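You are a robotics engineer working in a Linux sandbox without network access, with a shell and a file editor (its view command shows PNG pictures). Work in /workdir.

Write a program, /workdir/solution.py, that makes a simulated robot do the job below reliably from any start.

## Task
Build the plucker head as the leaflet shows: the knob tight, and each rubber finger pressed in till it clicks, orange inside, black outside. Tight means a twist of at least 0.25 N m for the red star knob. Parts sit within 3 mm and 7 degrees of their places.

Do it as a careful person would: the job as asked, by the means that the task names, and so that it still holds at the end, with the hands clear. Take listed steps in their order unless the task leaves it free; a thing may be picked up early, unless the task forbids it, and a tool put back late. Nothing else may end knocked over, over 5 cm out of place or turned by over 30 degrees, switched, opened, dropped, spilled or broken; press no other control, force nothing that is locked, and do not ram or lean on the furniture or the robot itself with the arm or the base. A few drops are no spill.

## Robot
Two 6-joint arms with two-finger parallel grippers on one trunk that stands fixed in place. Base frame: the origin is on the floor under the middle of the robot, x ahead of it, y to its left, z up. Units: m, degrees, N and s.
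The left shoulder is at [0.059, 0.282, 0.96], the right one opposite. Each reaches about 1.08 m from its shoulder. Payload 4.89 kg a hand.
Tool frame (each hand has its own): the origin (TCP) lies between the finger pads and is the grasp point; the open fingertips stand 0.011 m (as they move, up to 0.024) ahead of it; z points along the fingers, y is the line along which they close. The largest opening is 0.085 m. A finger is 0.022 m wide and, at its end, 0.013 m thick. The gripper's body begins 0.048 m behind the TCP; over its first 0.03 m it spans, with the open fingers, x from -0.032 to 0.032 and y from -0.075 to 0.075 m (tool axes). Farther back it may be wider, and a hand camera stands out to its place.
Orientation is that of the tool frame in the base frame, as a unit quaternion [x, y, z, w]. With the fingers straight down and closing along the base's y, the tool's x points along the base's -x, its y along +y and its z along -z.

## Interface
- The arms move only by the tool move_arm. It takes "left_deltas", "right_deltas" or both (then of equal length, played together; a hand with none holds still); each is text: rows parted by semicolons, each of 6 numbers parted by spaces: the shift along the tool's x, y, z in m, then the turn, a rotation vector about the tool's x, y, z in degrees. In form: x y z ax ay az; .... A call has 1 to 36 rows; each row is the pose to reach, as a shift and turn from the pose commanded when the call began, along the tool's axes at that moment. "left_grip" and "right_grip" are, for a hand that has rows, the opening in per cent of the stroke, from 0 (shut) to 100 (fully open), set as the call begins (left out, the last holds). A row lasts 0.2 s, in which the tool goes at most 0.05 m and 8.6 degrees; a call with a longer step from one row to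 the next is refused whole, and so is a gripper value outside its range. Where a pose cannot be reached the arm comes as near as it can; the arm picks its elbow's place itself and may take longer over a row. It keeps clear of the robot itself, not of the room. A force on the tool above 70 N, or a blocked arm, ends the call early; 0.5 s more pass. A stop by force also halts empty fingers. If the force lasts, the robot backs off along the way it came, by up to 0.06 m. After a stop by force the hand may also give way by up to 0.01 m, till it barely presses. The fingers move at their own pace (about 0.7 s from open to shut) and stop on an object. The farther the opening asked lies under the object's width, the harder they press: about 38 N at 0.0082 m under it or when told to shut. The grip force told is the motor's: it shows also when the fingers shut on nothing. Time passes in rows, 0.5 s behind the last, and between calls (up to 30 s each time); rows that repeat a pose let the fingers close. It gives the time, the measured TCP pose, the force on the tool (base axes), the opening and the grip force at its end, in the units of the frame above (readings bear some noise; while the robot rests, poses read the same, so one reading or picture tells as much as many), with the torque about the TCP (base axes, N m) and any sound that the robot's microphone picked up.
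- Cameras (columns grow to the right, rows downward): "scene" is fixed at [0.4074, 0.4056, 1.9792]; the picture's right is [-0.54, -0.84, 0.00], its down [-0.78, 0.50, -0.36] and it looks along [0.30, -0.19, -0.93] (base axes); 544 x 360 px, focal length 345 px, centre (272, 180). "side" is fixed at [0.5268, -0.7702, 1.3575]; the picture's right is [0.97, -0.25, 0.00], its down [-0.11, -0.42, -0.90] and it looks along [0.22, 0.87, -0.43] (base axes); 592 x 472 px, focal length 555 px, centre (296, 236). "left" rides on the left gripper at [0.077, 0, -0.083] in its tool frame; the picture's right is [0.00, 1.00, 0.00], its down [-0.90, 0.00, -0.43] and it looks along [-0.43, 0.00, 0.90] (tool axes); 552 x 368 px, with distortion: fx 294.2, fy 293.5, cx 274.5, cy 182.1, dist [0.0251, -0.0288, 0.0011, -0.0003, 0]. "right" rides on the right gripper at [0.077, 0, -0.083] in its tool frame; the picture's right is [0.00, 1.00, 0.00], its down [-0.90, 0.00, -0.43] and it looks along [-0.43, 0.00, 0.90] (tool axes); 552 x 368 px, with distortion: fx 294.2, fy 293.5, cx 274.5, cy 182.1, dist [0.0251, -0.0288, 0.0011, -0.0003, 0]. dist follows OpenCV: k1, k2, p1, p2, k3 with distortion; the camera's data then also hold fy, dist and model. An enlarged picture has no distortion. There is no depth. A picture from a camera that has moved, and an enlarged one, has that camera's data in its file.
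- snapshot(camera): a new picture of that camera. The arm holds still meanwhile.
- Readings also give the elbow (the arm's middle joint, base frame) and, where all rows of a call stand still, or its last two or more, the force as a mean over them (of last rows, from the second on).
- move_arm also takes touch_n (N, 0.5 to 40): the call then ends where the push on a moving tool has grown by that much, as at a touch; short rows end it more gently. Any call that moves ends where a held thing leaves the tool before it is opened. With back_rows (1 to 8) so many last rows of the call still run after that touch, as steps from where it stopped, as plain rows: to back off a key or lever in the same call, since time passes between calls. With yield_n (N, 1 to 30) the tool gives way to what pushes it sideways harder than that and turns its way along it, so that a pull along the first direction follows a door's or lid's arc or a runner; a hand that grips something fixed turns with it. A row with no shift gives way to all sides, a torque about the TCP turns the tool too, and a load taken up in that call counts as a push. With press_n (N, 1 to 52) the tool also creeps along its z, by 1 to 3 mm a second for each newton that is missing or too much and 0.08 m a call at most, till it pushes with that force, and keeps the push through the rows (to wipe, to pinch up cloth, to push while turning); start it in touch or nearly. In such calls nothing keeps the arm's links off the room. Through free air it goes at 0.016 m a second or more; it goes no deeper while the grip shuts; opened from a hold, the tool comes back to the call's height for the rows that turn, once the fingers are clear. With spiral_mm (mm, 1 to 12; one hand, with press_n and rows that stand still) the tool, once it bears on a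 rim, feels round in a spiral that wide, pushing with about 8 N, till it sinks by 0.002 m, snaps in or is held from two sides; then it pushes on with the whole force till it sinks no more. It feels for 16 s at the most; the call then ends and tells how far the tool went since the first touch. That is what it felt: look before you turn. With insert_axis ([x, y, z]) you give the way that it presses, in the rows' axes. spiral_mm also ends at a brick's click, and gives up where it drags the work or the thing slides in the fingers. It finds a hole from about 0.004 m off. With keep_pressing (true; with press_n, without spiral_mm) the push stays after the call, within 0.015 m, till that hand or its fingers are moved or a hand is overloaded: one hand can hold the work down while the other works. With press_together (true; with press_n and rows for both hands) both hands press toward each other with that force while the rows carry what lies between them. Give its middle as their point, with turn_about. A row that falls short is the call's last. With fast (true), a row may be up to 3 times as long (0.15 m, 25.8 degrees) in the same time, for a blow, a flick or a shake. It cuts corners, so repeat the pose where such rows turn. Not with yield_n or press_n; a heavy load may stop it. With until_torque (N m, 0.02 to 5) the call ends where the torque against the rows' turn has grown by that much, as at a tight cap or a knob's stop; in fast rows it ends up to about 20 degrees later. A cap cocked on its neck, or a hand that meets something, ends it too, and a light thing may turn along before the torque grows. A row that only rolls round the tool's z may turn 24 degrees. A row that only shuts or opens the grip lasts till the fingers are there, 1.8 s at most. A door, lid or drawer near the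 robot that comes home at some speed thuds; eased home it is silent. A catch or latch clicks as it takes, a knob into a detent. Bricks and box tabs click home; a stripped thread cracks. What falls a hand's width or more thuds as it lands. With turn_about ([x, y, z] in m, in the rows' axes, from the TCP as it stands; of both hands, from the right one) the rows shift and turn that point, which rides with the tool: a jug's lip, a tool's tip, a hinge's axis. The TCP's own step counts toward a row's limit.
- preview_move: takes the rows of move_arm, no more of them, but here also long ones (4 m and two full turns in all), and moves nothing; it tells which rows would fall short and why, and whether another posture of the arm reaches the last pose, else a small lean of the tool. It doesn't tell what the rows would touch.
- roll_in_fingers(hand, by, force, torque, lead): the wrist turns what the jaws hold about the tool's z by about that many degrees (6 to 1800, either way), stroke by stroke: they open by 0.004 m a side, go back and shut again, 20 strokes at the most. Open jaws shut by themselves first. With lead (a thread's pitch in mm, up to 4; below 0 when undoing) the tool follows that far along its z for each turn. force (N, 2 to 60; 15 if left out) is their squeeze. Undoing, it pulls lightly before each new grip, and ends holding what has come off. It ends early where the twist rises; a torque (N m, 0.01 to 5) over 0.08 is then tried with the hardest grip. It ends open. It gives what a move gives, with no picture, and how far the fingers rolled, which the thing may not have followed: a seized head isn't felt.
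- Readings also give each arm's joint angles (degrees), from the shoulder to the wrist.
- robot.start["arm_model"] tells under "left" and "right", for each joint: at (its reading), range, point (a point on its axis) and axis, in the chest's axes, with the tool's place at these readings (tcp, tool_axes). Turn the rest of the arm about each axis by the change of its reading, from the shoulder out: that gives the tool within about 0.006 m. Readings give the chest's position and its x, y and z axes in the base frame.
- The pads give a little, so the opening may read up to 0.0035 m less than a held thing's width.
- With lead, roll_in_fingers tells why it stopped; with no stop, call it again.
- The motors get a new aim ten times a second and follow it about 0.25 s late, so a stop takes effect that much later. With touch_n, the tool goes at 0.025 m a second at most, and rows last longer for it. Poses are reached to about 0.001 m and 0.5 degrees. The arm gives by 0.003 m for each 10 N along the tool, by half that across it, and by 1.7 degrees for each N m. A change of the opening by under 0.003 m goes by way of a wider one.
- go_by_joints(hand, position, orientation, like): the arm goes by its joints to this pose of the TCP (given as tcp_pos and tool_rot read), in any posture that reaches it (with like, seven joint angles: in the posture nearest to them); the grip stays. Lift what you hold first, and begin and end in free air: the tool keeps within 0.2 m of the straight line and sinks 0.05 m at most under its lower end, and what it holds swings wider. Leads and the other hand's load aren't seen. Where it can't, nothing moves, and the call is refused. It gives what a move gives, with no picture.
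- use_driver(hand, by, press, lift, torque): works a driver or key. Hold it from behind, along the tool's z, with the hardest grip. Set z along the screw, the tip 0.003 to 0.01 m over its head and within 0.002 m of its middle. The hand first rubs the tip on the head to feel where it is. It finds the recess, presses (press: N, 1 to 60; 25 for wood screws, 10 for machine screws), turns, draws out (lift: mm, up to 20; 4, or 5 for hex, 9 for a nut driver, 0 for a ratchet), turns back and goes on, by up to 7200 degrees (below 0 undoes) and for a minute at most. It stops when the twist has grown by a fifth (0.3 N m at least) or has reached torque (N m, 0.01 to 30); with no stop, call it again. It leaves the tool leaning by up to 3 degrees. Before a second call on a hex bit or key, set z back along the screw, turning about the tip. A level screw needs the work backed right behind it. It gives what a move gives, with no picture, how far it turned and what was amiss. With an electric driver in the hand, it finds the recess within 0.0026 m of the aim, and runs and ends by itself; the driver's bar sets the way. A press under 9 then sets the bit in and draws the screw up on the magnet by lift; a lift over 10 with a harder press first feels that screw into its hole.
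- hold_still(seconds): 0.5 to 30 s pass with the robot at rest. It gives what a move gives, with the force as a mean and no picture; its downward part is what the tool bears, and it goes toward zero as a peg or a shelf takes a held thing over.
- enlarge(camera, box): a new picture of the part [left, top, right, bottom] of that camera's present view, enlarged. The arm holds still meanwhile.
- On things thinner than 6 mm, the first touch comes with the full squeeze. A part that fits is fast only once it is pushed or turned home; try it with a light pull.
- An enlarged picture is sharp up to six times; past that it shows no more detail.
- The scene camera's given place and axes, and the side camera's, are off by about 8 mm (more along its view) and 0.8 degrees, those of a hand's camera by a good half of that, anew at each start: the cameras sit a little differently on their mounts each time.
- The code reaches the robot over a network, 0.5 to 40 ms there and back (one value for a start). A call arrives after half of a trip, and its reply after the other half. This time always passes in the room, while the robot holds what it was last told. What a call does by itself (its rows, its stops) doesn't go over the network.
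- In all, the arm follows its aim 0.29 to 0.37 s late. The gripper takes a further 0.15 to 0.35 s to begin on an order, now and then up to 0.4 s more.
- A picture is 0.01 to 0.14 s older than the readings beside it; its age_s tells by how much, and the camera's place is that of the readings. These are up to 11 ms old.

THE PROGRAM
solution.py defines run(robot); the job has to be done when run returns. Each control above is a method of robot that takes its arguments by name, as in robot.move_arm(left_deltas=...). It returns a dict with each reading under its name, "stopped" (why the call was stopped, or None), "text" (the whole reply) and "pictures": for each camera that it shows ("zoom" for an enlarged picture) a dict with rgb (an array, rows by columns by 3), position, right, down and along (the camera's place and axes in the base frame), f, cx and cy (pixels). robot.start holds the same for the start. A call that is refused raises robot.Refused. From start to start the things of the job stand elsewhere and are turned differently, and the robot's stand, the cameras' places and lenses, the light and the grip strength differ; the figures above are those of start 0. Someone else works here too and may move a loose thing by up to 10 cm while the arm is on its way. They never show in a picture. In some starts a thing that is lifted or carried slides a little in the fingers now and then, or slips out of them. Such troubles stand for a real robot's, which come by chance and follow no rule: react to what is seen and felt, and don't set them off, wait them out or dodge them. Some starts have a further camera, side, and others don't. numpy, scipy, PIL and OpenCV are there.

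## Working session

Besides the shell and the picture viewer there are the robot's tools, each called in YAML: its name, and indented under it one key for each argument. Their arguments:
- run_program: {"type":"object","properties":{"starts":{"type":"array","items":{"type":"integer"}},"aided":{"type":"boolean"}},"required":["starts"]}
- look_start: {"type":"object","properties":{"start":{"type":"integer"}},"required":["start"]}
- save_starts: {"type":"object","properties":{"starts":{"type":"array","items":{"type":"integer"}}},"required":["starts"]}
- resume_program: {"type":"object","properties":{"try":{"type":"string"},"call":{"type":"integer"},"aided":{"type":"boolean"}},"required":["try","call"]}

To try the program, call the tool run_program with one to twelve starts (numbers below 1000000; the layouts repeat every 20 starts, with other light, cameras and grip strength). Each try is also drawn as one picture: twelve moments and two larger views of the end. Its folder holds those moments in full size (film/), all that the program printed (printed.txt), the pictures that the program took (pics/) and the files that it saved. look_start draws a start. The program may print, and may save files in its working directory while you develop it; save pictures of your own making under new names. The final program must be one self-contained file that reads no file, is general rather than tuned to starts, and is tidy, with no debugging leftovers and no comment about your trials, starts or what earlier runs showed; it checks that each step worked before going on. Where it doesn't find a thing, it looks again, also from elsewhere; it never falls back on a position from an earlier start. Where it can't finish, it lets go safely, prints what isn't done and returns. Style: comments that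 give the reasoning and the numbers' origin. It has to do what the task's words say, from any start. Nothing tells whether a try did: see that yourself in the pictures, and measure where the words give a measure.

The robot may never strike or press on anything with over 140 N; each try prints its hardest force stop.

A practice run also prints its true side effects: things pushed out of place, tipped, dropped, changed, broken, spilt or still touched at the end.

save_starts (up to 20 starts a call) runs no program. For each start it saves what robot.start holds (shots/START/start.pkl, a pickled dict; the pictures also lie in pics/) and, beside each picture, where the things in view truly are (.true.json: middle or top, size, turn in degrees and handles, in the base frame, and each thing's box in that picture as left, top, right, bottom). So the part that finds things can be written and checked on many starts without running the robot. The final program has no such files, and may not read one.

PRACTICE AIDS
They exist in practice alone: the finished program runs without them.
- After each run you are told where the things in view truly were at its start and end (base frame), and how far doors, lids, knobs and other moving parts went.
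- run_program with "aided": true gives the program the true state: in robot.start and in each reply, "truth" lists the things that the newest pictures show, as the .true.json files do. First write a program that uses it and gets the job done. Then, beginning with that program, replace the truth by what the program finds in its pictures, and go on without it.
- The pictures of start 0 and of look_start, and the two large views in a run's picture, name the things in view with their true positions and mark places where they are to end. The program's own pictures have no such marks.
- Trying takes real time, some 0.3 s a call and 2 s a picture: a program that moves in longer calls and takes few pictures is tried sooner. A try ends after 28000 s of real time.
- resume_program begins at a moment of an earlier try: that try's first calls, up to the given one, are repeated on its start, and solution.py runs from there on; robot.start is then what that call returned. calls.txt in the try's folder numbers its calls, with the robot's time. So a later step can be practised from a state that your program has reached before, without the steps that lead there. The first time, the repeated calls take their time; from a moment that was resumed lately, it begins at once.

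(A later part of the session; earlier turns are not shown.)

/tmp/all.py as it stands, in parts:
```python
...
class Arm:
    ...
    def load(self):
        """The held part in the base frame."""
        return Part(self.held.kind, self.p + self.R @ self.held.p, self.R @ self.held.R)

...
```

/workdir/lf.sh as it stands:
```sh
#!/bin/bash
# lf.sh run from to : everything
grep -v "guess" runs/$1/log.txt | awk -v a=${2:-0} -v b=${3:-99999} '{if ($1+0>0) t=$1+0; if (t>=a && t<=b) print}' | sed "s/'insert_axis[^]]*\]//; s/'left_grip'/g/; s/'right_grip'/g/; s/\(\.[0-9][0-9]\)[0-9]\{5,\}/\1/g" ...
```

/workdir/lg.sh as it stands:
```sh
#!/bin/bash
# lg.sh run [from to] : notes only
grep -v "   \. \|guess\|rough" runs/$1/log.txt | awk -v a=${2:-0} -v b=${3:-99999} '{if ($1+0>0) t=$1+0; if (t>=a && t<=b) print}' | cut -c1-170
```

```bash
cd /workdir && ./lf.sh 035_start19 145 800 190 | grep -v "^ *\(orange\|black\)" | head -190
```

```text
 145.7    . l n=4 {g: 99.99} p=[ 678.6   27.5 1012.6] F=[-0.7  0.  -0.4] T=[-0.01, -0.02, 0.03] o=85.2  
 147.8    . l n=7 {g: 99.99} p=[ 738.5   31.  1028.3] F=[ 0.5  0.3 -0.4] T=[0.02, 0.03, 0.0] o=85.2  
 147.8 [0.97]
 147.8 inspect plate [747.9  21.  888.7] tilt 0.1 yaw -0.3 0.97
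 151.8    . l n=15 {g: 60.0} p=[647.7 340.9 989. ] F=[-0.8  0.1  0.6] T=[-0.01, 0.04, -0.01] o=51.4  
 153.1    . l n=3  p=[648.8 343.  912.4] F=[-0.8  0.5 -0.2] T=[-0.01, 0.02, 0.0] o=51.4  
 153.1 last look left washer [648.6 341.8 845. ] tilt 1.1 yaw -0.0 0.78 [-0.23  0.11 -0.  ] cost 0.90
 154.2    . l n=2  p=[647.9 340.7 911.9] F=[-0.2 -0.4 -0.5] T=[0.03, 0.04, -0.03] o=51.4  
 155.2    . l n=2  p=[647.9 340.7 912.8] F=[-0.2 -0.4 -0.2] T=[0.0, 0.04, 0.04] o=51.4  
 157.8    . l n=7 {'touch_n': 6} p=[648.  342.1 870.1] F=[-0.7 -0.1  0. ] T=[0.01, 0.0, -0.01] o=51.4  
 159.0    . l n=1 {g: 0.0} p=[648.  342.1 870.2] F=[-0.1 -0.2  0.4] T=[-0.02, -0.05, 0.04] o=36.2  
 160.3    . l n=3  p=[647.7 342.1 874.7] F=[-0.1  0.  -3. ] T=[0.05, 0.15, 0.0] o=36.2  
 160.3 lifted [-0.14  0.03 -3.02]
 161.3    . l n=2  p=[647.9 341.4 870.5] F=[ 0.3 -0.1 -3.1] T=[0.01, 0.04, 0.09] o=36.2  
 161.3 hold tray 28.75 [0.79 0.26 0.84] [ 0.16  0.62 -0.77]
 166.1    . r n=20 {g: 0.0} p=[704.6 183.7 990.5] F=[ 0.5 -0.4  0.1] T=[0.03, 0.02, -0.01] o=0.0  
 168.2    . r n=7  p=[794.4 264.6 899.2] F=[ 0.6 -0.2 -0.2] T=[0.02, -0.01, 0.02] o=0.0  
 170.1    . r n=9 {'touch_n': 4} p=[794.6 263.9 881. ] F=[ 0.3 -0.2  0.3] T=[-0.1, 0.06, 0.03] o=0.0 stopped in row 7 (right hand): the force on the tool changed by as much as was asked; the
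 173.2    . r n=12 {'press_n': 45, 'keep_pressing': True, } p=[799.2 264.1 874.5] F=[ 1.9  0.8 29.5] T=[-3.95, 1.76, 0.15] o=0.0  
 175.3    . l n=1 {g: 51.99} p=[647.9 341.8 870.8] F=[-0.1  0.2 -0.5] T=[-0.01, 0.0, -0.01] o=44.5  
 176.4    . l n=2  p=[648.2 342.  867.6] F=[ 0.2  0.2 -0.7] T=[0.04, -0.02, -0.01] o=44.5  
 178.3    . l n=1 {g: 0.0} p=[648.5 342.1 867.4] F=[-0.4 -0.4 -0.1] T=[-0.02, 0.0, 0.0] o=35.9  
 180.2    . l n=2  p=[648.5 341.6 870.2] F=[-1.2  0.  -3.2] T=[0.1, 0.12, 0.03] o=35.9  
 181.7    . l n=0 pull p=[648.7 341.9 870.1] F=[ 0.   0.  -3.4] T=[0.02, 0.12, 0.02] o=35.9  
 182.8    . l n=2  p=[648.4 341.6 872. ] F=[ 0.  -0.3 -3.6] T=[0.08, 0.13, -0.03] o=35.9  
 198.3    . l n=0 pull p=[648.4 341.6 872. ] F=[-0.1 -0.1 -3.2] T=[0.03, 0.04, -0.04] o=35.9  
 199.3    . l n=2  p=[648.7 342.  872.5] F=[-0.2 -1.  -3.8] T=[0.03, 0.07, -0.04] o=35.9  
 214.8    . l n=0 pull p=[648.7 342.  872.5] F=[-0.1 -0.1 -3.3] T=[0.05, 0.08, 0.01] o=35.9  
 215.9    . l n=2  p=[648.9 341.3 875. ] F=[-0.3  0.8 -2.8] T=[0.06, 0.15, 0.06] o=35.9  
 231.4    . l n=0 pull p=[648.9 341.3 875.1] F=[-0.3  0.3 -3.2] T=[0.01, 0.12, 0.01] o=35.9  
 232.5    . l n=2  p=[649.  341.6 875.8] F=[ 0.1  0.2 -3.4] T=[0.0, 0.13, 0.01] o=35.9  
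 248.0    . l n=0 pull p=[649.1 341.7 875.9] F=[-0.1 -0.  -3.1] T=[0.0, 0.07, 0.01] o=35.9  
 249.0    . l n=2  p=[648.4 341.2 877.4] F=[-2.7  1.1 -5. ] T=[0.04, 0.16, 0.09] o=35.9  
 264.5    . l n=0 pull p=[648.3 341.4 877.6] F=[-1.4 -0.4 -4.9] T=[0.04, 0.12, 0.02] o=35.9  
 265.8    . l n=2  p=[647.6 341.4 877.7] F=[-4.1 -0.1 -7.1] T=[-0.04, 0.1, -0.13] o=35.9  
 281.3    . l n=0 pull p=[647.2 340.9 877.2] F=[-5.9 -0.3 -8.4] T=[-0.02, 0.12, -0.05] o=35.9  
 282.4    . l n=2  p=[647.2 340.9 877.2] F=[-5.2  0.1 -8. ] T=[0.02, 0.09, -0.03] o=35.9  
 297.9    . l n=0 pull p=[647.3 340.9 877.4] F=[-6.  -0.3 -8.1] T=[0.04, 0.09, -0.05] o=35.9  
 298.9    . l n=2  p=[647.3 340.9 877.4] F=[-5.9 -0.6 -8.6] T=[0.0, 0.13, -0.06] o=35.9  
 314.4    . l n=0 pull p=[647.3 341.  877.6] F=[-5.9 -0.  -7.8] T=[0.04, 0.11, -0.08] o=35.9  
 315.5    . l n=2  p=[647.  341.2 877.9] F=[-4.6 -1.6 -8.1] T=[-0.01, 0.11, -0.1] o=35.9  
 331.0    . l n=0 pull p=[647.  341.3 878.1] F=[-4.  -1.2 -8.7] T=[-0.02, 0.1, -0.07] o=35.9  
 332.1    . l n=2  p=[647.  341.3 878.2] F=[-4.4 -0.4 -8.3] T=[0.0, 0.11, -0.06] o=35.9  
 347.6    . l n=0 pull p=[647.1 341.4 878.4] F=[-4.1 -0.9 -8.2] T=[0.0, 0.07, -0.04] o=35.9  
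 348.6    . l n=2  p=[649.7 341.8 873.5] F=[ 1.2  0.  -3.4] T=[0.0, -0.08, -0.1] o=35.9  
 349.7    . l n=2  p=[647.7 342.4 870.4] F=[ 0.  -0.3 -1.9] T=[-0.07, -0.14, 0.01] o=35.9  
 351.9    . r n=7  p=[707.3 175.8 946.4] F=[-0.7 -0.1  0. ] T=[0.0, 0.0, 0.0] o=0.0  
 353.1    . r n=3  p=[705.5 175.  991.1] F=[-0.8  1.8 -0.7] T=[0.01, 0.02, -0.02] o=0.0  
 357.8    . r n=20  p=[ 449.6 -551.6 1149.8] F=[-0.1 -0.3 -0.2] T=[0.01, -0.01, 0.03] o=0.0  
 357.8 MISHAP something came up with the washer part
 360.1    . l n=1 {g: 56.35} p=[648.5 342.5 870.4] F=[ 0. -0.  0.] T=[0.01, 0.01, 0.02] o=48.5  
 361.6    . l n=4  p=[647.1 342.  985.8] F=[0.3 0.1 0.2] T=[-0.01, 0.01, 0.0] o=48.5  
 363.1    . r n=1 {g: 14.11} p=[ 449.7 -551.6 1149.8] F=[ 0.1 -0.2  0.1] T=[-0.02, 0.01, -0.03] o=12.0  
 364.2    . l n=2  p=[647.2 342.1 987.3] F=[ 0.1  0.3 -0.3] T=[0.01, -0.01, 0.03] o=48.5  
 366.6    . l n=9 {g: 99.99} p=[ 758.6  609.8 1136.5] F=[ 0.3 -0.3 -0.3] T=[-0.04, -0.05, -0.02] o=85.5  
 368.6    . l n=6 {g: 99.99} p=[ 607.2  478.2 1107.3] F=[ 0.5  1.3 -0.8] T=[0.01, 0.01, -0.01] o=85.5  
 370.5    . l n=6 {g: 99.99} p=[ 756.2  359.2 1135.5] F=[ 0.3  0.8 -0.2] T=[0.0, 0.03, 0.02] o=85.5  
 372.4    . l n=6 {g: 99.99} p=[ 606.2  245.4 1105.4] F=[ 0.3  0.2 -0.4] T=[-0.01, -0.02, -0.02] o=85.5  
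 374.4    . l n=6 {g: 99.99} p=[ 760.1  112.  1139.6] F=[-0.2  0.1  0.2] T=[-0.02, 0.0, -0.01] o=85.5  
 376.3    . l n=6 {g: 99.99} p=[ 612.     6.  1106.8] F=[-1.3  0.1 -0.2] T=[-0.01, 0.05, -0.04] o=85.5  
 376.3 rough washer [649.3 341.8 846.5] tilt 2.5 yaw -0.0 0.66
 379.0    . l n=9 {g: 99.99} p=[554.5 314.5 995. ] F=[-0.2 -0.8 -0.6] T=[-0.04, -0.02, -0.02] o=85.5  
 381.2    . l n=7 {g: 99.99} p=[ 628.9  349.2 1007. ] F=[-0.4  0.  -0.1] T=[-0.02, -0.01, 0.02] o=85.5  
 381.2 [0.8]
 381.2 inspect washer [648.8 341.6 847.3] tilt 1.5 yaw 0.1 0.80
 381.2 rough knob [634.4 195.4 841.6] tilt 11.8 yaw 13.3 0.71
 383.4    . l n=6 {g: 99.99} p=[536. 188. 999.] F=[0.2 0.1 0.1] T=[0.0, -0.05, 0.0] o=85.5  
 385.5    . l n=7 {g: 99.99} p=[ 615.   208.3 1003.8] F=[ 0.4 -0.5  0.3] T=[0.0, 0.0, 0.0] o=85.5  
 385.5 [0.9 0.9 0.9 0.9]
 385.5 inspect knob [634.5 195.1 842.8] tilt 15.3 yaw 14.9 0.91
 385.5 tray [793.75 323.75   0.  ] [267.5 287.5] -0.00
 385.5 rack rack [ 761.3 -269.2  840. ] tilt 0.1 yaw -0.3 0.86
 385.5 fingers 
 401.8    . l n=5 {g: 60.0} p=[650.1 342.  986.8] F=[-0.5 -0.1  0. ] T=[0.02, -0.01, 0.0] o=51.0  
 403.1    . l n=3  p=[648.6 343.5 916. ] F=[ 0.2  0.  -0.5] T=[-0.04, -0.02, -0.03] o=51.0  
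 403.1 last look left washer [648.5 341.7 847.5] tilt 1.5 yaw 0.0 0.74 [-0.26  0.12  0.16] cost 1.20
 404.2    . l n=2  p=[647.2 342.2 916.1] F=[ 0.2 -0.2 -0.3] T=[-0.01, -0.02, -0.01] o=51.0  
 405.2    . l n=2  p=[647.6 341.4 916.3] F=[ 0.6 -0.1  0.3] T=[0.0, 0.02, 0.0] o=51.0  
 407.8    . l n=7 {'touch_n': 6} p=[648.4 341.7 872. ] F=[ 1.  -0.2  0.9] T=[-0.01, 0.0, 0.0] o=51.0  
 409.9    . l n=1 {g: 0.0} p=[648.4 341.7 872. ] F=[-0.   0.1  0.2] T=[0.01, -0.01, 0.02] o=35.8  
 411.2    . l n=3  p=[648.  341.7 876.4] F=[-0.5  0.4 -3.3] T=[-0.01, 0.13, 0.03] o=35.8  
 411.2 lifted [-0.47  0.37 -3.29]
 412.2    . l n=2  p=[648.5 340.9 872.3] F=[ 0.7 -0.7 -2.3] T=[0.0, 0.03, 0.03] o=35.8  
 412.2 hold tray 20.01 [0.76 0.3  0.84] [ 0.16  0.62 -0.77]
 417.4    . r n=21 {g: 0.0} p=[685.2 210.2 991.2] F=[-0.1 -0.3  0.1] T=[0.01, 0.0, 0.01] o=0.0  
 419.4    . r n=7  p=[763.7 297.1 897.7] F=[-0.2 -0.3  0.2] T=[-0.01, 0.02, 0.0] o=0.0  
 421.9    . r n=8 {'touch_n': 4} p=[766.  297.9 870.8] F=[-0.4 -0.3  0.4] T=[0.02, 0.02, 0.0] o=0.0 stopped in row 8 (right hand): the force on the tool changed by as much as was asked; the 
 425.0    . r n=12 {'press_n': 45, 'keep_pressing': True, } p=[765.7 297.3 870. ] F=[-6.4 -3.9 35.2] T=[0.02, 0.12, -0.09] o=0.0  
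 427.5    . l n=1 {g: 51.52} p=[649.2 341.1 871.3] F=[ 0.2 -0.   0.1] T=[0.0, 0.0, -0.02] o=44.6  
 428.6    . l n=2  p=[647.6 341.8 870.2] F=[-1.1  0.4  0.6] T=[0.01, 0.03, -0.02] o=44.6  
 429.6    . l n=2  p=[648.4 342.  869.5] F=[-0.7 -0.9  0.1] T=[0.0, 0.01, 0.01] o=44.6  
 431.7    . l n=1 {g: 0.0} p=[648.2 341.8 869.6] F=[-0.5 -0.2 -0.1] T=[0.01, -0.02, -0.01] o=36.2  
 432.8    . l n=2  p=[648.2 341.8 869.6] F=[ 0.7  0.8 -6.1] T=[0.03, -0.03, 0.0] o=36.2  
 434.3    . l n=0 pull p=[648.2 341.8 869.6] F=[ 0.2  0.1 -6. ] T=[-0.02, -0.02, 0.01] o=36.2  
 435.4    . l n=2  p=[648.2 341.8 869.6] F=[-0.2  0.8 -8.7] T=[0.03, -0.05, -0.02] o=36.2  
 450.9    . l n=0 pull p=[648.2 341.8 870. ] F=[ 0.1  0.1 -8.7] T=[0.0, -0.04, -0.02] o=36.2  
 451.9    . l n=2  p=[648.2 341.8 870. ] F=[ 1.   0.5 -8.1] T=[0.01, -0.04, -0.01] o=36.2  
 467.4    . l n=0 pull p=[648.4 341.8 870.2] F=[-0.1  0.2 -8.6] T=[-0.04, -0.02, -0.02] o=36.2  
 468.5    . l n=2  p=[648.4 341.8 870.2] F=[-0.4  1.4 -8.4] T=[0.03, -0.02, 0.02] o=36.2  
 484.0    . l n=0 pull p=[648.4 341.8 870.5] F=[ 0.1  0.2 -7.6] T=[0.01, 0.02, 0.0] o=36.2  
 485.1    . l n=2  p=[648.4 341.8 870.5] F=[-0.2 -0.2 -8.7] T=[0.01, -0.01, 0.0] o=36.2  
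 500.6    . l n=0 pull p=[648.2 341.6 871.1] F=[-0.   0.1 -8.6] T=[0.05, -0.01, 0.0] o=36.2  
 501.6    . l n=2  p=[648.2 341.6 871.1] F=[-1.   0.  -8.2] T=[-0.03, 0.01, -0.01] o=36.2  
 517.2    . l n=0 pull p=[648.2 341.6 871.4] F=[ 0.   0.1 -7.6] T=[0.02, 0.01, -0.01] o=36.2  
 518.2    . l n=2  p=[648.2 341.6 871.4] F=[ 0.7 -0.4 -7.6] T=[0.03, -0.01, -0.04] o=36.2  
 533.7    . l n=0 pull p=[648.3 341.9 871.4] F=[ 0.   0.  -6.7] T=[0.02, 0.02, -0.01] o=36.2  
 534.8    . l n=2  p=[648.3 341.9 871.4] F=[ 0.3 -0.4 -6.2] T=[0.02, -0.01, 0.01] o=36.2  
 550.3    . l n=0 pull p=[648.3 341.9 871.6] F=[ 0.   0.  -5.8] T=[-0.02, 0.0, 0.0] o=36.2  
 551.3    . l n=2  p=[648.3 341.9 871.6] F=[ 0.4 -1.1 -8.2] T=[0.0, 0.01, -0.01] o=36.2  
 566.9    . l n=0 pull p=[648.3 341.8 872.1] F=[-0.   0.1 -8.9] T=[0.0, 0.0, 0.04] o=36.2  ['the right forearm leant on something, up to 4 N']
 567.9    . l n=2  p=[648.3 341.8 872.1] F=[ 0.2 -0.1 -8.5] T=[0.02, -0.01, 0.05] o=36.2  ['the right forearm leant on something, up to 5 N']
 583.4    . l n=0 pull p=[648.3 341.7 872.4] F=[ 0.6  0.3 -8.1] T=[0.05, 0.0, -0.01] o=36.2  ['the right forearm leant on something, up to 10 N']
 584.5    . l n=2  p=[648.5 342.1 873.9] F=[-0.4  0.8 -4.3] T=[0.03, -0.1, 0.05] o=36.2  ['the right forearm leant on something, up to 13 N']
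 588.0    . l n=0 pull p=[649.  342.5 875.6] F=[ 1.2  1.2 -1.2] T=[0.01, -0.02, 0.01] o=36.5 stopped (right hand): the arm was blocked (forearm on something outside); the commanded pose is n
 589.1    . l n=2  p=[650.3 343.1 877.2] F=[-1.9  0.  -1.3] T=[0.08, -0.16, 0.05] o=35.5  ['the right forearm leant on something, up to 47 N', 'hardest press of base, trunk or arm so far: 81
 590.6    . l n=0 pull p=[650.4 343.2 877.5] F=[-1.  -0.2 -0.6] T=[0.02, -0.12, 0.04] o=36.0  ['the right forearm leant on something, up to 11 N', 'hardest press of base, trunk or arm so far
 592.5    . l n=2  p=[649.8 343.1 879.6] F=[ 0.   0.3 -2.7] T=[-0.09, 0.14, 0.0] o=36.0  ['the right forearm leant on something, up to 13 N', 'hardest press of base, trunk or arm so far: 81 
 594.1    . l n=0 pull p=[650.7 343.  884.7] F=[-0.6 -0.1  2.6] T=[-0.02, -0.05, -0.02] o=0.0  ['the right forearm leant on something, up to 14 N', 'hardest press of base, trunk or arm so fa
 594.8    . r n=7  p=[770.  298.2 871.8] F=[0.2 0.5 2.2] T=[-0.09, 0.02, 0.01] o=0.0 stopped in row 1 (left hand): the held thing left the tool; the commanded pose is now the measured one ['
 594.8 MISHAP the right arm was stopped: stopped in row 1 (left hand): the held thing left the tool; the commanded pose is now the measured one
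 596.2    . l n=4  p=[650.4 342.1 987.6] F=[-0.9 -0.2  0.4] T=[-0.02, 0.0, -0.04] o=0.0  ['the right forearm leant on something, up to 9 N', 'hardest press of base, trunk or arm so far: 81 N
 596.2 MISHAP the washer part left the left hand
 597.5    . l n=1 {g: 14.11} p=[650.2 342.  987.9] F=[ 0.1  0.2 -0.1] T=[-0.01, 0.0, 0.0] o=12.2  ['the right forearm leant on something, up to 10 N', 'hardest press of base, trunk or arm so
 598.7    . r n=1 {g: 14.11} p=[769.7 298.3 872.8] F=[0.5 0.  2.6] T=[0.01, -0.04, 0.0] o=12.2  ['the right forearm leant on something, up to 9 N', 'hardest press of base, trunk or arm so fa
 600.2    . r n=4  p=[769.6 298.4 989.2] F=[ 0.  -0.7 -0.3] T=[-0.06, 0.02, -0.01] o=12.2  ['hardest press of base, trunk or arm so far: 81 N', 'stops so far: 1']
 601.2    . r n=2  p=[770.7 298.5 992.1] F=[-0.3 -0.8  0. ] T=[-0.02, -0.01, -0.01] o=12.2  ['hardest press of base, trunk or arm so far: 81 N', 'stops so far: 1']
 606.5    . r n=23  p=[ 448.5 -549.4 1152. ] F=[-0.9  0.5  0.2] T=[0.03, 0.01, 0.0] o=12.2  ['hardest press of base, trunk or arm so far: 81 N', 'stops so far: 1']
 609.2    . l n=10 {g: 99.99} p=[ 607.9  626.2 1106.5] F=[0.  0.4 0.4] T=[-0.01, 0.0, 0.03] o=85.3  ['hardest press of base, trunk or arm so far: 81 N', 'stops so far: 1']
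 611.2    . l n=6 {g: 99.99} p=[ 757.5  508.8 1134.8] F=[0.1 0.1 0.4] T=[0.05, 0.02, 0.0] o=85.3  ['hardest press of base, trunk or arm so far: 81 N', 'stops so far: 1']
 613.1    . l n=6 {g: 99.99} p=[ 603.7  390.7 1106.3] F=[-0.1  0.3  0.1] T=[-0.05, 0.03, 0.01] o=85.3  ['hardest press of base, trunk or arm so far: 81 N', 'stops so far: 1']
 615.9    . l n=6 {g: 99.99} p=[ 758.1  265.4 1139.2] F=[-0.4 -0.1  0.4] T=[-0.02, -0.01, -0.01] o=85.3  ['hardest press of base, trunk or arm so far: 81 N', 'stops so far: 1']
 618.7    . l n=6 {g: 99.99} p=[ 610.1  152.7 1106.1] F=[ 0.1  0.  -0.6] T=[0.0, 0.01, 0.0] o=85.3  ['hardest press of base, trunk or arm so far: 81 N', 'stops so far: 1']
 620.7    . l n=6 {g: 99.99} p=[ 734.1   22.9 1127.9] F=[-0.2  0.1 -0.2] T=[0.0, 0.0, -0.02] o=85.3  ['hardest press of base, trunk or arm so far: 81 N', 'stops so far: 1']
 620.7 rough washer [647.4 346.4 846. ] tilt 8.6 yaw -0.0 0.48
 620.7 rough washer [978.  558.2 841.5] tilt 3.8 yaw -0.3 0.40
 620.7 rough washer [ 647.7 -163.5  844.9] tilt 3.8 yaw 0.0 0.34
 620.7 rough washer [647.5 346.3 846.3] tilt 10.8 yaw -0.4 0.49
 620.7 rough washer [628.9 -34.8 855.2] tilt 1.5 yaw -0.0 0.29
 620.7 rough washer [950.8 561.8 859.6] tilt 7.2 yaw -0.4 0.36
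 620.7 rough washer [636.2 349.9 875.5] tilt 3.1 yaw 0.0 0.44
 620.7 rough washer [631.4 -25.3 870.1] tilt 3.0 yaw -0.1 0.23
 620.7 rough washer [ 645.4 -187.7  870.9] tilt 1.2 yaw -0.0 0.25
 620.7 rough washer [630.5 351.6 888.2] tilt 11.0 yaw 1.3 0.35
 620.7 rough washer [629.9 312.2 901.2] tilt 4.8 yaw -1.0 0.20
 620.7 rough washer [631.5 -28.6 901.1] tilt 3.5 yaw 0.4 0.20
 620.7 rough washer [617.2 354.5 914.9] tilt 4.0 yaw 0.0 0.18
 620.7 rough washer [622.7 299.1 922.4] tilt 6.5 yaw 0.4 0.19
 620.7 rough washer [1017.1  140.4  926.8] tilt 11.5 yaw -1.1 0.34
 623.1    . l n=3 {g: 99.99} p=[ 741.8  -29.5 1125. ] F=[0.5 0.4 0.7] T=[-0.01, 0.0, -0.02] o=85.3  ['hardest press of base, trunk or arm so far: 81 N', 'stops so far: 1']
 625.0    . l n=6 {g: 99.99} p=[ 608.2  104.2 1106.3] F=[ 0.1  0.4 -0.6] T=[0.0, -0.05, 0.01] o=85.3  ['hardest press of base, trunk or arm so far: 81 N', 'stops so far: 1']
 627.0    . l n=6 {g: 99.99} p=[ 756.6  206.7 1136.1] F=[ 0.2 -0.2 -0.6] T=[0.02, -0.01, -0.01] o=85.3  ['hardest press of base, trunk or arm so far: 81 N', 'stops so far: 1']
 628.9    . l n=6 {g: 99.99} p=[ 608.4  333.2 1109.2] F=[-1.2 -0.2 -0.2] T=[0.02, 0.0, -0.03] o=85.3  ['hardest press of base, trunk or arm so far: 81 N', 'stops so far: 1']
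 629.9    . l n=2  p=[ 603.6  336.  1106.4] F=[ 0.  -0.7  0. ] T=[0.01, 0.04, -0.01] o=85.3  ['hardest press of base, trunk or arm so far: 81 N', 'stops so far: 1']
 631.9    . l n=6 {g: 99.99} p=[ 759.   455.7 1133.7] F=[-0.5  0.1 -0.8] T=[0.03, 0.01, 0.01] o=85.3  ['hardest press of base, trunk or arm so far: 81 N', 'stops so far: 1']
 633.8    . l n=6 {g: 99.99} p=[ 603.4  571.1 1108.8] F=[0.  0.3 0.7] T=[0.03, 0.01, 0.0] o=85.3  ['hardest press of base, trunk or arm so far: 81 N', 'stops so far: 1']
 635.4    . l n=5  p=[ 450.8  549.5 1151. ] F=[ 1.2 -0.3 -0.6] T=[-0.01, 0.01, -0.01] o=85.3  ['hardest press of base, trunk or arm so far: 81 N', 'stops so far: 1']
 637.9    . r n=9 {g: 99.99} p=[ 761.  -523.2 1135.2] F=[0.  0.1 0.2] T=[0.01, -0.01, 0.01] o=85.5  ['hardest press of base, trunk or arm so far: 81 N', 'stops so far: 1']
 639.8    . r n=6 {g: 99.99} p=[ 602.3 -417.4 1107.2] F=[-0.3  0.1  0.4] T=[-0.02, 0.02, -0.02] o=85.5  ['hardest press of base, trunk or arm so far: 81 N', 'stops so far: 1']
 641.9    . r n=6 {g: 99.99} p=[ 758.2 -306.3 1135.2] F=[ 0.2  0.6 -0.3] T=[-0.01, 0.02, 0.02] o=85.5  ['hardest press of base, trunk or arm so far: 81 N', 'stops so far: 1']
 643.8    . r n=6 {g: 99.99} p=[ 608.1 -211.8 1108.8] F=[0.  0.2 1.1] T=[-0.03, 0.02, -0.05] o=85.5  ['hardest press of base, trunk or arm so far: 81 N', 'stops so far: 1']
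 645.7    . r n=6 {g: 99.99} p=[ 764.9  -88.9 1135.7] F=[ 0.1  0.8 -0.8] T=[-0.03, -0.01, 0.01] o=85.5  ['hardest press of base, trunk or arm so far: 81 N', 'stops so far: 1']
 647.6    . r n=6 {g: 99.99} p=[ 608.     1.6 1106.6] F=[-1.2  0.8 -0.2] T=[0.0, 0.01, -0.03] o=85.5  ['hardest press of base, trunk or arm so far: 81 N', 'stops so far: 1']
 647.6 rough washer [ 849.3 -475.3  846.3] tilt 7.7 yaw -0.0 0.26
 647.6 rough washer [ 740.4 -437.6  845. ] tilt 4.5 yaw -0.2 0.23
 647.6 rough washer [978.9 557.5 840.6] tilt 4.6 yaw -0.2 0.38
 647.6 rough washer [ 729.6 -436.4  856. ] tilt 10.6 yaw -1.3 0.20
 647.6 rough washer [ 639.8 -159.2  854.4] tilt 1.4 yaw 0.1 0.18
 647.6 rough washer [630.7 -38.2 852.7] tilt 0.6 yaw -0.1 0.19
 647.6 rough washer [ 728.5 -436.4  871.3] tilt 3.4 yaw -0.4 0.15
 647.6 rough washer [ 838.6 -479.3  875.1] tilt 3.6 yaw -0.8 0.14
 647.6 rough washer [628.7 -35.5 870. ] tilt 2.4 yaw 0.1 0.12
 647.6 rough washer [880.9 579.  906.9] tilt 13.4 yaw -0.1 0.32
 647.6 rough washer [ 729.3 -442.   898.8] tilt 7.7 yaw -1.0 0.17
 647.6 rough washer [ 652.6 -161.5  897.9] tilt 2.4 yaw 0.5 0.13
 647.6 rough washer [855.4 579.4 920.5] tilt 2.9 yaw 0.2 0.12
 647.6 rough washer [617.  344.3 916.2] tilt 4.8 yaw -0.9 0.20
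 647.6 rough washer [628.6 -41.7 917.3] tilt 1.5 yaw -0.0 0.17
 651.5    . r n=2 {g: 99.99} p=[ 611.4   30.1 1107.1] F=[-0.2  0.1 -0.7] T=[0.02, 0.01, 0.03] o=85.5  ['hardest press of base, trunk or arm so far: 81 N', 'stops so far: 1']
 653.2    . r n=5 {g: 99.99} p=[ 737.6  -65.1 1127.6] F=[ 0.5 -0.2 -0.6] T=[0.03, -0.02, 0.03] o=85.5  ['hardest press of base, trunk or arm so far: 81 N', 'stops so far: 1']
 655.1    . r n=6 {g: 99.99} p=[ 608.5 -179.8 1109.6] F=[0.5 0.3 0.2] T=[0.03, -0.02, 0.01] o=85.5  ['hardest press of base, trunk or arm so far: 81 N', 'stops so far: 1']
 657.0    . r n=6 {g: 99.99} p=[ 757.2 -280.3 1136.2] F=[-0.3 -1.1  0.1] T=[-0.01, 0.0, 0.01] o=85.5  ['hardest press of base, trunk or arm so far: 81 N', 'stops so far: 1']
 658.9    . r n=6 {g: 99.99} p=[ 604.5 -391.9 1106.4] F=[1.1 0.6 0.8] T=[-0.03, 0.0, 0.02] o=85.5  ['hardest press of base, trunk or arm so far: 81 N', 'stops so far: 1']
 660.9    . r n=6 {g: 99.99} p=[ 757.2 -494.9 1136.9] F=[-0.4 -0.2 -0.2] T=[0.03, 0.01, 0.01] o=85.5  ['hardest press of base, trunk or arm so far: 81 N', 'stops so far: 1']
 663.3    . r n=9  p=[ 454.  -549.  1151.8] F=[ 0.2  0.2 -0.8] T=[0.03, 0.01, -0.01] o=85.5  ['hardest press of base, trunk or arm so far: 81 N', 'stops so far: 1']
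 665.2    . l n=6 {g: 99.99} p=[ 606.6  594.8 1106.4] F=[-0.1 -0.5  0.1] T=[0.01, 0.02, -0.03] o=85.3  ['hardest press of base, trunk or arm so far: 81 N', 'stops so far: 1']
 667.1    . l n=6 {g: 99.99} p=[ 757.9  483.9 1135.7] F=[ 0.5 -0.3  0.4] T=[0.02, -0.04, 0.01] o=85.3  ['hardest press of base, trunk or arm so far: 81 N', 'stops so far: 1']
 669.0    . l n=6 {g: 99.99} p=[ 602.4  362.4 1104.7] F=[ 0.3 -0.5 -1. ] T=[-0.02, 0.01, 0.0] o=85.3  ['hardest press of base, trunk or arm so far: 81 N', 'stops so far: 1']
 671.0    . l n=6 {g: 99.99} p=[ 758.2  235.4 1138.2] F=[-0.1  0.6 -0.1] T=[0.0, 0.02, 0.02] o=85.3  ['hardest press of base, trunk or arm so far: 81 N', 'stops so far: 1']
 672.9    . l n=6 {g: 99.99} p=[ 609.5  129.3 1105.9] F=[-0.2  0.5 -0.5] T=[0.01, 0.03, 0.02] o=85.3  ['hardest press of base, trunk or arm so far: 81 N', 'stops so far: 1']
 674.8    . l n=6 {g: 99.99} p=[ 736.4  -11.2 1128.1] F=[-0.1 -0.4  0.2] T=[0.01, 0.01, 0.02] o=85.3  ['hardest press of base, trunk or arm so far: 81 N', 'stops so far: 1']
```

View /workdir/runs/035_start19/film.png

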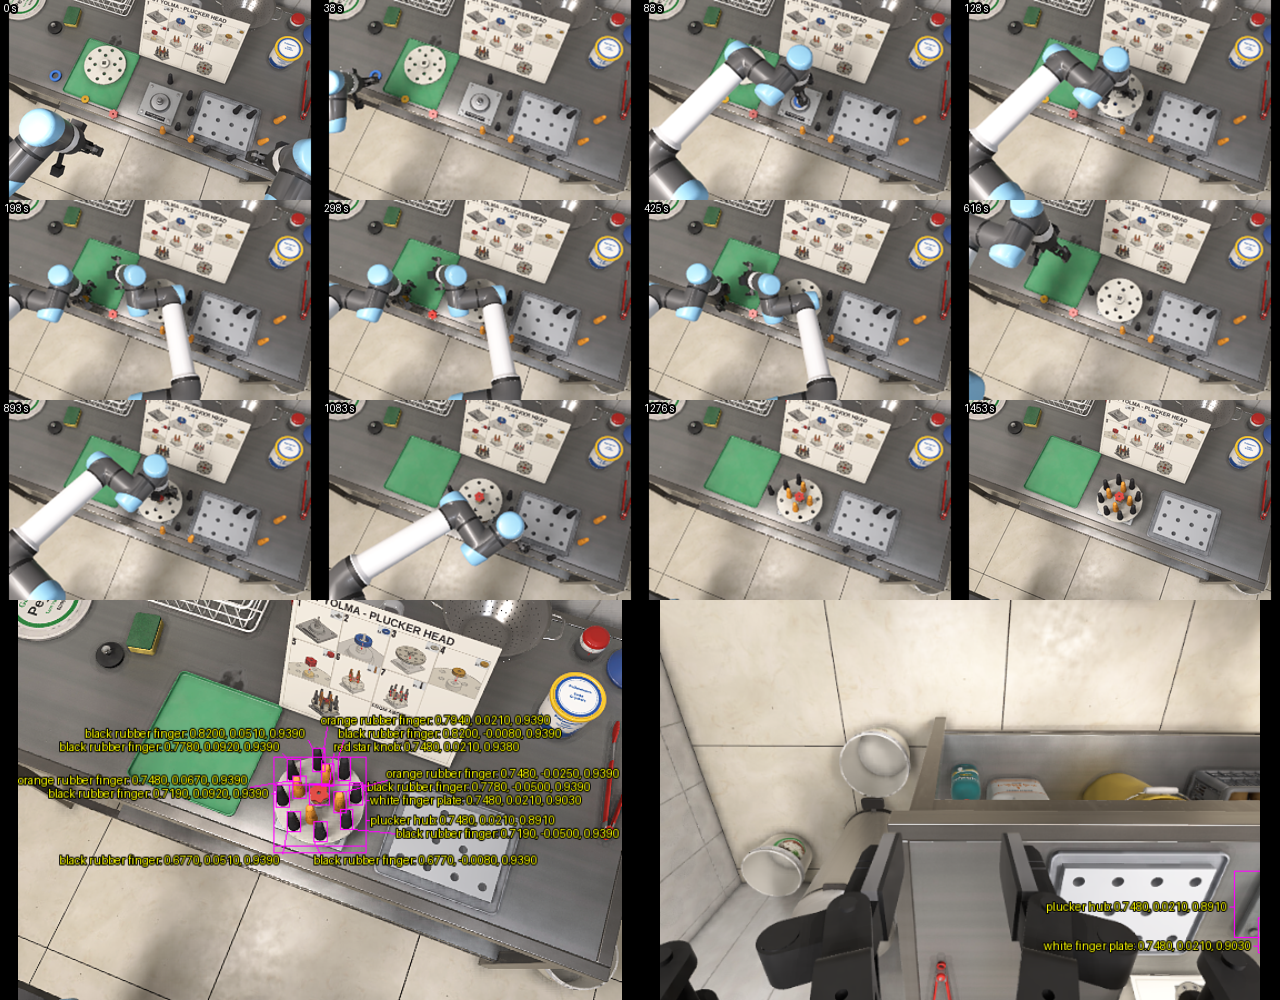

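```bash
cd /workdir && grep -l "leant\|hardest press" runs/*/log.txt; echo; grep -h "leant" runs/*/log.txt | grep -o "the [a-z]* [a-z ]* leant on[^']*" | sort | uniq -c | sort -rn | head; cat runs/035_start19/printed.txt; echo; for f in runs/0[0-3]*/log.txt; do grep -o "\['.*" $f; done | sed 's/[0-9.]\+/N/g' | sort | uniq -c | sort -rn | head -30 | cut -c1-220
```

```text
runs/035_start19/log.txt

      3 the right forearm leant on something, up to 13 N
      2 the right forearm leant on something, up to 9 N
      2 the right forearm leant on something, up to 10 N
      1 the right forearm leant on something, up to 84 N
      1 the right forearm leant on something, up to 5 N
      1 the right forearm leant on something, up to 47 N
      1 the right forearm leant on something, up to 4 N
      1 the right forearm leant on something, up to 14 N
      1 the right forearm leant on something, up to 11 N
something came up with the washer part
the right arm was stopped: stopped in row 1 (left hand): the held thing left the tool; the commanded pose is now the measured one
the washer part left the left hand
the washer is nowhere to be seen
the washer part left the left hand
The plucker head is built.

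    308 ['hardest press of base, trunk or arm so far: N N', 'stops so far: N']
    217 ['stops so far: N, the hardest at N N']
     69 ['the right tool went since the first touch: [-N, -N, -N]', 'heard: snap', 'stopped in row N (right hand): it sank and bears again, or is held from two sides; the commanded pose is now the measured one']
     67 ['the left tool went since the first touch: [-N, N, -N]', 'heard: snap', 'stopped in row N (left hand): it sank and bears again, or is held from two sides; the commanded pose is now the measured one']
     46 ['fingers rolled: N', 'strokes: N']
     43 ['the left tool went since the first touch: [-N, N, -N]', 'stopped in row N (left hand): it sank and bears again, or is held from two sides; the commanded pose is now the measured one']
     43 ['the left tool went since the first touch: [-N, -N, -N]', 'heard: snap', 'stopped in row N (left hand): it sank and bears again, or is held from two sides; the commanded pose is now the measured one']
     22 ['fingers rolled: N', 'strokes: N', 'stopped: the twist at the wrist rose to the torque asked for']
     21 ['the left tool went since the first touch: [N, -N, -N]', 'heard: snap', 'stopped in row N (left hand): it sank and bears again, or is held from two sides; the commanded pose is now the measured one']
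     13 ['the right tool went since the first touch: [-N, N, -N]', 'heard: snap', 'stopped in row N (right hand): it sank and bears again, or is held from two sides; the commanded pose is now the measured one']
     11 ['the left tool went since the first touch: [N, N, -N]', 'heard: snap', 'stopped in row N (left hand): it sank and bears again, or is held from two sides; the commanded pose is now the measured one']
      9 ['the right tool went since the first touch: [N, N, -N]', 'heard: snap', 'stopped in row N (right hand): it sank and bears again, or is held from two sides; the commanded pose is now the measured one']
      8 ['the right tool went since the first touch: [N, -N, -N]', 'heard: snap', 'stopped in row N (right hand): it sank and bears again, or is held from two sides; the commanded pose is now the measured one']
      7 ['the right forearm leant on something, up to N N', 'hardest press of base, trunk or arm so far: N N', 'stops so far: N']
      7 ['the left tool went since the first touch: [-N, N, N]', 'stopped in row N (left hand): it sank and bears again, or is held from two sides; the commanded pose is now the measured one']
      7 ['the left tool went since the first touch: [-N, N, -N]']
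      6 ['stops so far: N, the hardest at N N', 'stopped in row N (left hand): the held thing left the tool; the commanded pose is now the measured one']
      5 ['the right tool went since the first touch: [-N, -N, -N]', 'heard: snap', 'hardest press of base, trunk or arm so far: N N', 'stops so far: N', 'stopped in row N (right hand): it sank and bears again, or is held
      5 ['the left tool went since the first touch: [N, N, -N]', 'stopped in row N (left hand): it sank and bears again, or is held from two sides; the commanded pose is now the measured one']
      5 ['the left tool went since the first touch: [-N, -N, -N]', 'stopped in row N (left hand): it sank and bears again, or is held from two sides; the commanded pose is now the measured one']
      4 ['the right forearm leant on something, up to N N']
      4 ['the left tool went since the first touch: [N, -N, -N]', 'stopped in row N (left hand): it sank and bears again, or is held from two sides; the commanded pose is now the measured one']
      3 ['the left tool went since the first touch: [-N, N, -N]', 'heard: snap', 'hardest press of base, trunk or arm so far: N N', 'stops so far: N', 'stopped in row N (left hand): it sank and bears again, or is held fr
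      3 ['the left tool went since the first touch: [-N, -N, N]', 'stopped in row N (left hand): it sank and bears again, or is held from two sides; the commanded pose is now the measured one']
      3 ['the left tool went since the first touch: [-N, -N, -N]']
      3 ['stops so far: N, the hardest at N N', 'stopped (left hand): the force on the tool passed its limit at N N (the readings are from after the stop); the commanded pose is now the measured one']
      3 ['stopped in row N (left hand): the held thing left the tool; the commanded pose is now the measured one']
      3 ['heard: thud']
      2 ['the left tool went since the first touch: [N, N, -N]', 'hardest press of base, trunk or arm so far: N N', 'stops so far: N', 'stopped in row N (left hand): it sank and bears again, or is held from two sides; th
      2 ['the left tool went since the first touch: [N, -N, -N]']
```

```bash
cd /workdir && ./lg.sh 035_start17 | grep -n "MISHAP\|CHOICE\|delivery\|handover\|ASIDE" | head -70; python3 - <<'E'
import pickle,json
s=pickle.load(open('shots/0/start.pkl','rb'))
print(json.dumps(s['arm_model']['right'],indent=0).replace('\n',' ')[:2500])
E
```

```text
29:  78.9 delivery left ring [905.  212.1 875.5] tilt 0.1 yaw 109.7 cost 0.00 spin 23
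36: 104.1 MISHAP the plate part left the left hand
58: 158.7 delivery left plate [905.  212.1 888.5] tilt 0.1 yaw 109.7 cost 0.30 spin 3
66: 186.9 delivery left washer [904.9 212.1 918.5] tilt 0.1 yaw 109.7 cost 0.00 spin 23
76: 216.9 delivery left knob [904.9 212.1 935. ] tilt 0.1 yaw 109.7 cost 0.00 spin 23
104: 519.6 CHOICE orange [ 739.  -286.5  839.5] tilt 0.2 yaw -0.0 -> orange [947.2 227.2 890.4] tilt 0.0 yaw 0.0 left 37.50 None
108: 544.7 delivery left orange [947.2 227.2 890.4] tilt 0.0 yaw 0.0 cost 0.00 spin 23
112: 558.9 CHOICE orange [ 724.9 -147.8  839.6] tilt 0.2 yaw -0.0 -> orange [888.9 255.4 890.3] tilt 0.0 yaw 0.0 left 15.00 None
116: 574.9 delivery left orange [888.9 255.4 890.3] tilt 0.0 yaw 0.0 cost 0.00 spin 24
121: 586.5 CHOICE orange [ 725.5 -200.7  839.5] tilt 0.8 yaw 0.0 -> orange [918.9 168.9 890.3] tilt 0.0 yaw 0.0 left 22.50 None
126: 601.4 delivery left orange [918.9 168.9 890.3] tilt 0.0 yaw 0.0 cost 0.00 spin 22
132: 613.7 ASIDE black [ 912. -296.  839.] tilt 0.4 yaw -0.0 right 15.00 0.28
136: 631.9 delivery right black [765.1  92.1 840. ] tilt 0.0 yaw 0.0 cost 0.30 spin 27
140: 649.5 CHOICE orange [ 928.9 -274.   855. ] tilt 94.3 yaw -50.8 -> orange [860.6 197.2 890.3] tilt 0.0 yaw 0.0 left 7.50 None
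145: 663.4 handover cost 0.90 [ 0.81 -0.07  1.09] [ 0.76  0.65 -0.05] [-0.    0.82  0.57]
149: 684.2 delivery left orange [860.6 197.2 890.3] tilt 0.0 yaw 0.0 cost inf spin 0
150: 684.2 MISHAP the left arm cannot reach the place of the orange part
151: 684.2 delivery left orange [845.1 372.1 840. ] tilt 0.0 yaw 0.0 cost 0.30 spin 25
167: 728.0 CHOICE orange [842.8 369.9 844. ] tilt 0.9 yaw 0.0 -> orange [860.6 197.2 890.3] tilt 0.0 yaw 0.0 left 7.50 None
172: 766.8 delivery left orange [860.6 197.2 890.3] tilt 0.0 yaw 0.0 cost 1.30 spin 22
176: 779.8 CHOICE black [921.9  59.  838.8] tilt 0.4 yaw 0.0 -> black [961.2 263.1 890.4] tilt 0.0 yaw 0.0 left 37.50 None
181: 797.8 delivery left black [961.2 263.1 890.4] tilt 0.0 yaw 0.0 cost 12.20 spin 15
185: 810.6 CHOICE black [ 807.9 -289.3  838.9] tilt 0.8 yaw -0.0 -> black [846.6 161.2 890.2] tilt 0.0 yaw 0.0 right 37.50 None
190: 832.9 delivery right black [846.6 161.2 890.2] tilt 0.0 yaw 0.0 cost 1.40 spin 30
195: 847.3 CHOICE black [874.9  38.2 839.4] tilt 0.2 yaw -0.0 -> black [899.4 135.6 890.3] tilt 0.0 yaw 0.0 left 22.50 None
200: 870.2 delivery left black [899.4 135.6 890.3] tilt 0.0 yaw 0.0 cost 2.70 spin 27
204: 882.6 CHOICE black [739.4 -19.  837.8] tilt 0.1 yaw -0.0 -> black [980.5 207.6 890.4] tilt 0.0 yaw 0.0 left 30.00 None
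208: 897.8 delivery left black [980.5 207.6 890.4] tilt 0.0 yaw 0.0 cost 1.40 spin 20
212: 909.8 CHOICE black [801.7 -31.5 845.3] tilt 1.0 yaw 0.0 -> black [908.4 288.7 890.3] tilt 0.0 yaw 0.0 left 22.50 None
216: 924.6 delivery left black [908.4 288.7 890.3] tilt 0.0 yaw 0.0 cost 1.50 spin 30
221: 938.5 CHOICE black [741.8 -86.2 838.1] tilt 0.9 yaw 0.0 -> black [954.8 154.8 890.4] tilt 0.0 yaw 0.0 left 30.00 None
225: 954.4 delivery left black [954.8 154.8 890.4] tilt 0.0 yaw 0.0 cost 0.10 spin 22
229: 968.8 CHOICE black [786.1  39.4 838.5] tilt 0.4 yaw 0.0 -> black [853.  269.5 890.2] tilt 0.0 yaw 0.0 left 7.50 None
233: 982.1 delivery left black [853.  269.5 890.2] tilt 0.0 yaw 0.0 cost 0.00 spin 24
237: 995.0 CHOICE black [766.3  91.  839. ] tilt 0.4 yaw -0.0 -> black [827.3 216.7 890.2] tilt 0.0 yaw 0.0 left 7.50 None
241:1007.5 delivery left black [827.3 216.7 890.2] tilt 0.0 yaw 0.0 cost 0.00 spin 23
{ "at": [ 13.69, 4.36, 0.0, 79.15, 83.52, 89.99, 13.69 ], "range": [ [ -170.0, 170.0 ], [ -95.0, 112.0 ], [ 0.0, 0.0 ], [ 2.0, 164.0 ], [ -66.0, 273.0 ], [ -170.0, 170.0 ], [ -175.0, 175.0 ] ], "point": [ [ 0.06, -0.42, 0.0 ], [ 0.0273, -0.2859, 0.0 ], [ 0.0273, -0.2859, 0.0 ], [ 0.0897, -0.4056, 0.4238 ], [ 0.4682, -0.3134, 0.468 ], [ 0.4381, -0.19, 0.468 ], [ 0.5353, -0.1663, 0.3681 ] ], "axis": [ [ 0.0, 0.0, 1.0 ], [ -0.2366, 0.9716, 0.0 ], [ 0.0, 0.0, 0.0 ], [ -0.2366, 0.9716, 0.0 ], [ 0.2366, -0.9716, 0.0 ], [ -0.9716, -0.2366, -0.0001 ], [ 0.0001, 0.0002, -1.0 ] ], "slides": [ false, false, false, false, false, false, false ], "tcp": [ 0.5353, -0.1663, 0.226 ], "tool_axes": [ [ -1.0, 0.0, -0.0001 ], [ 0.0, 1.0, 0.0002 ], [ 0.0001, 0.0002, -1.0 ] ] }
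```

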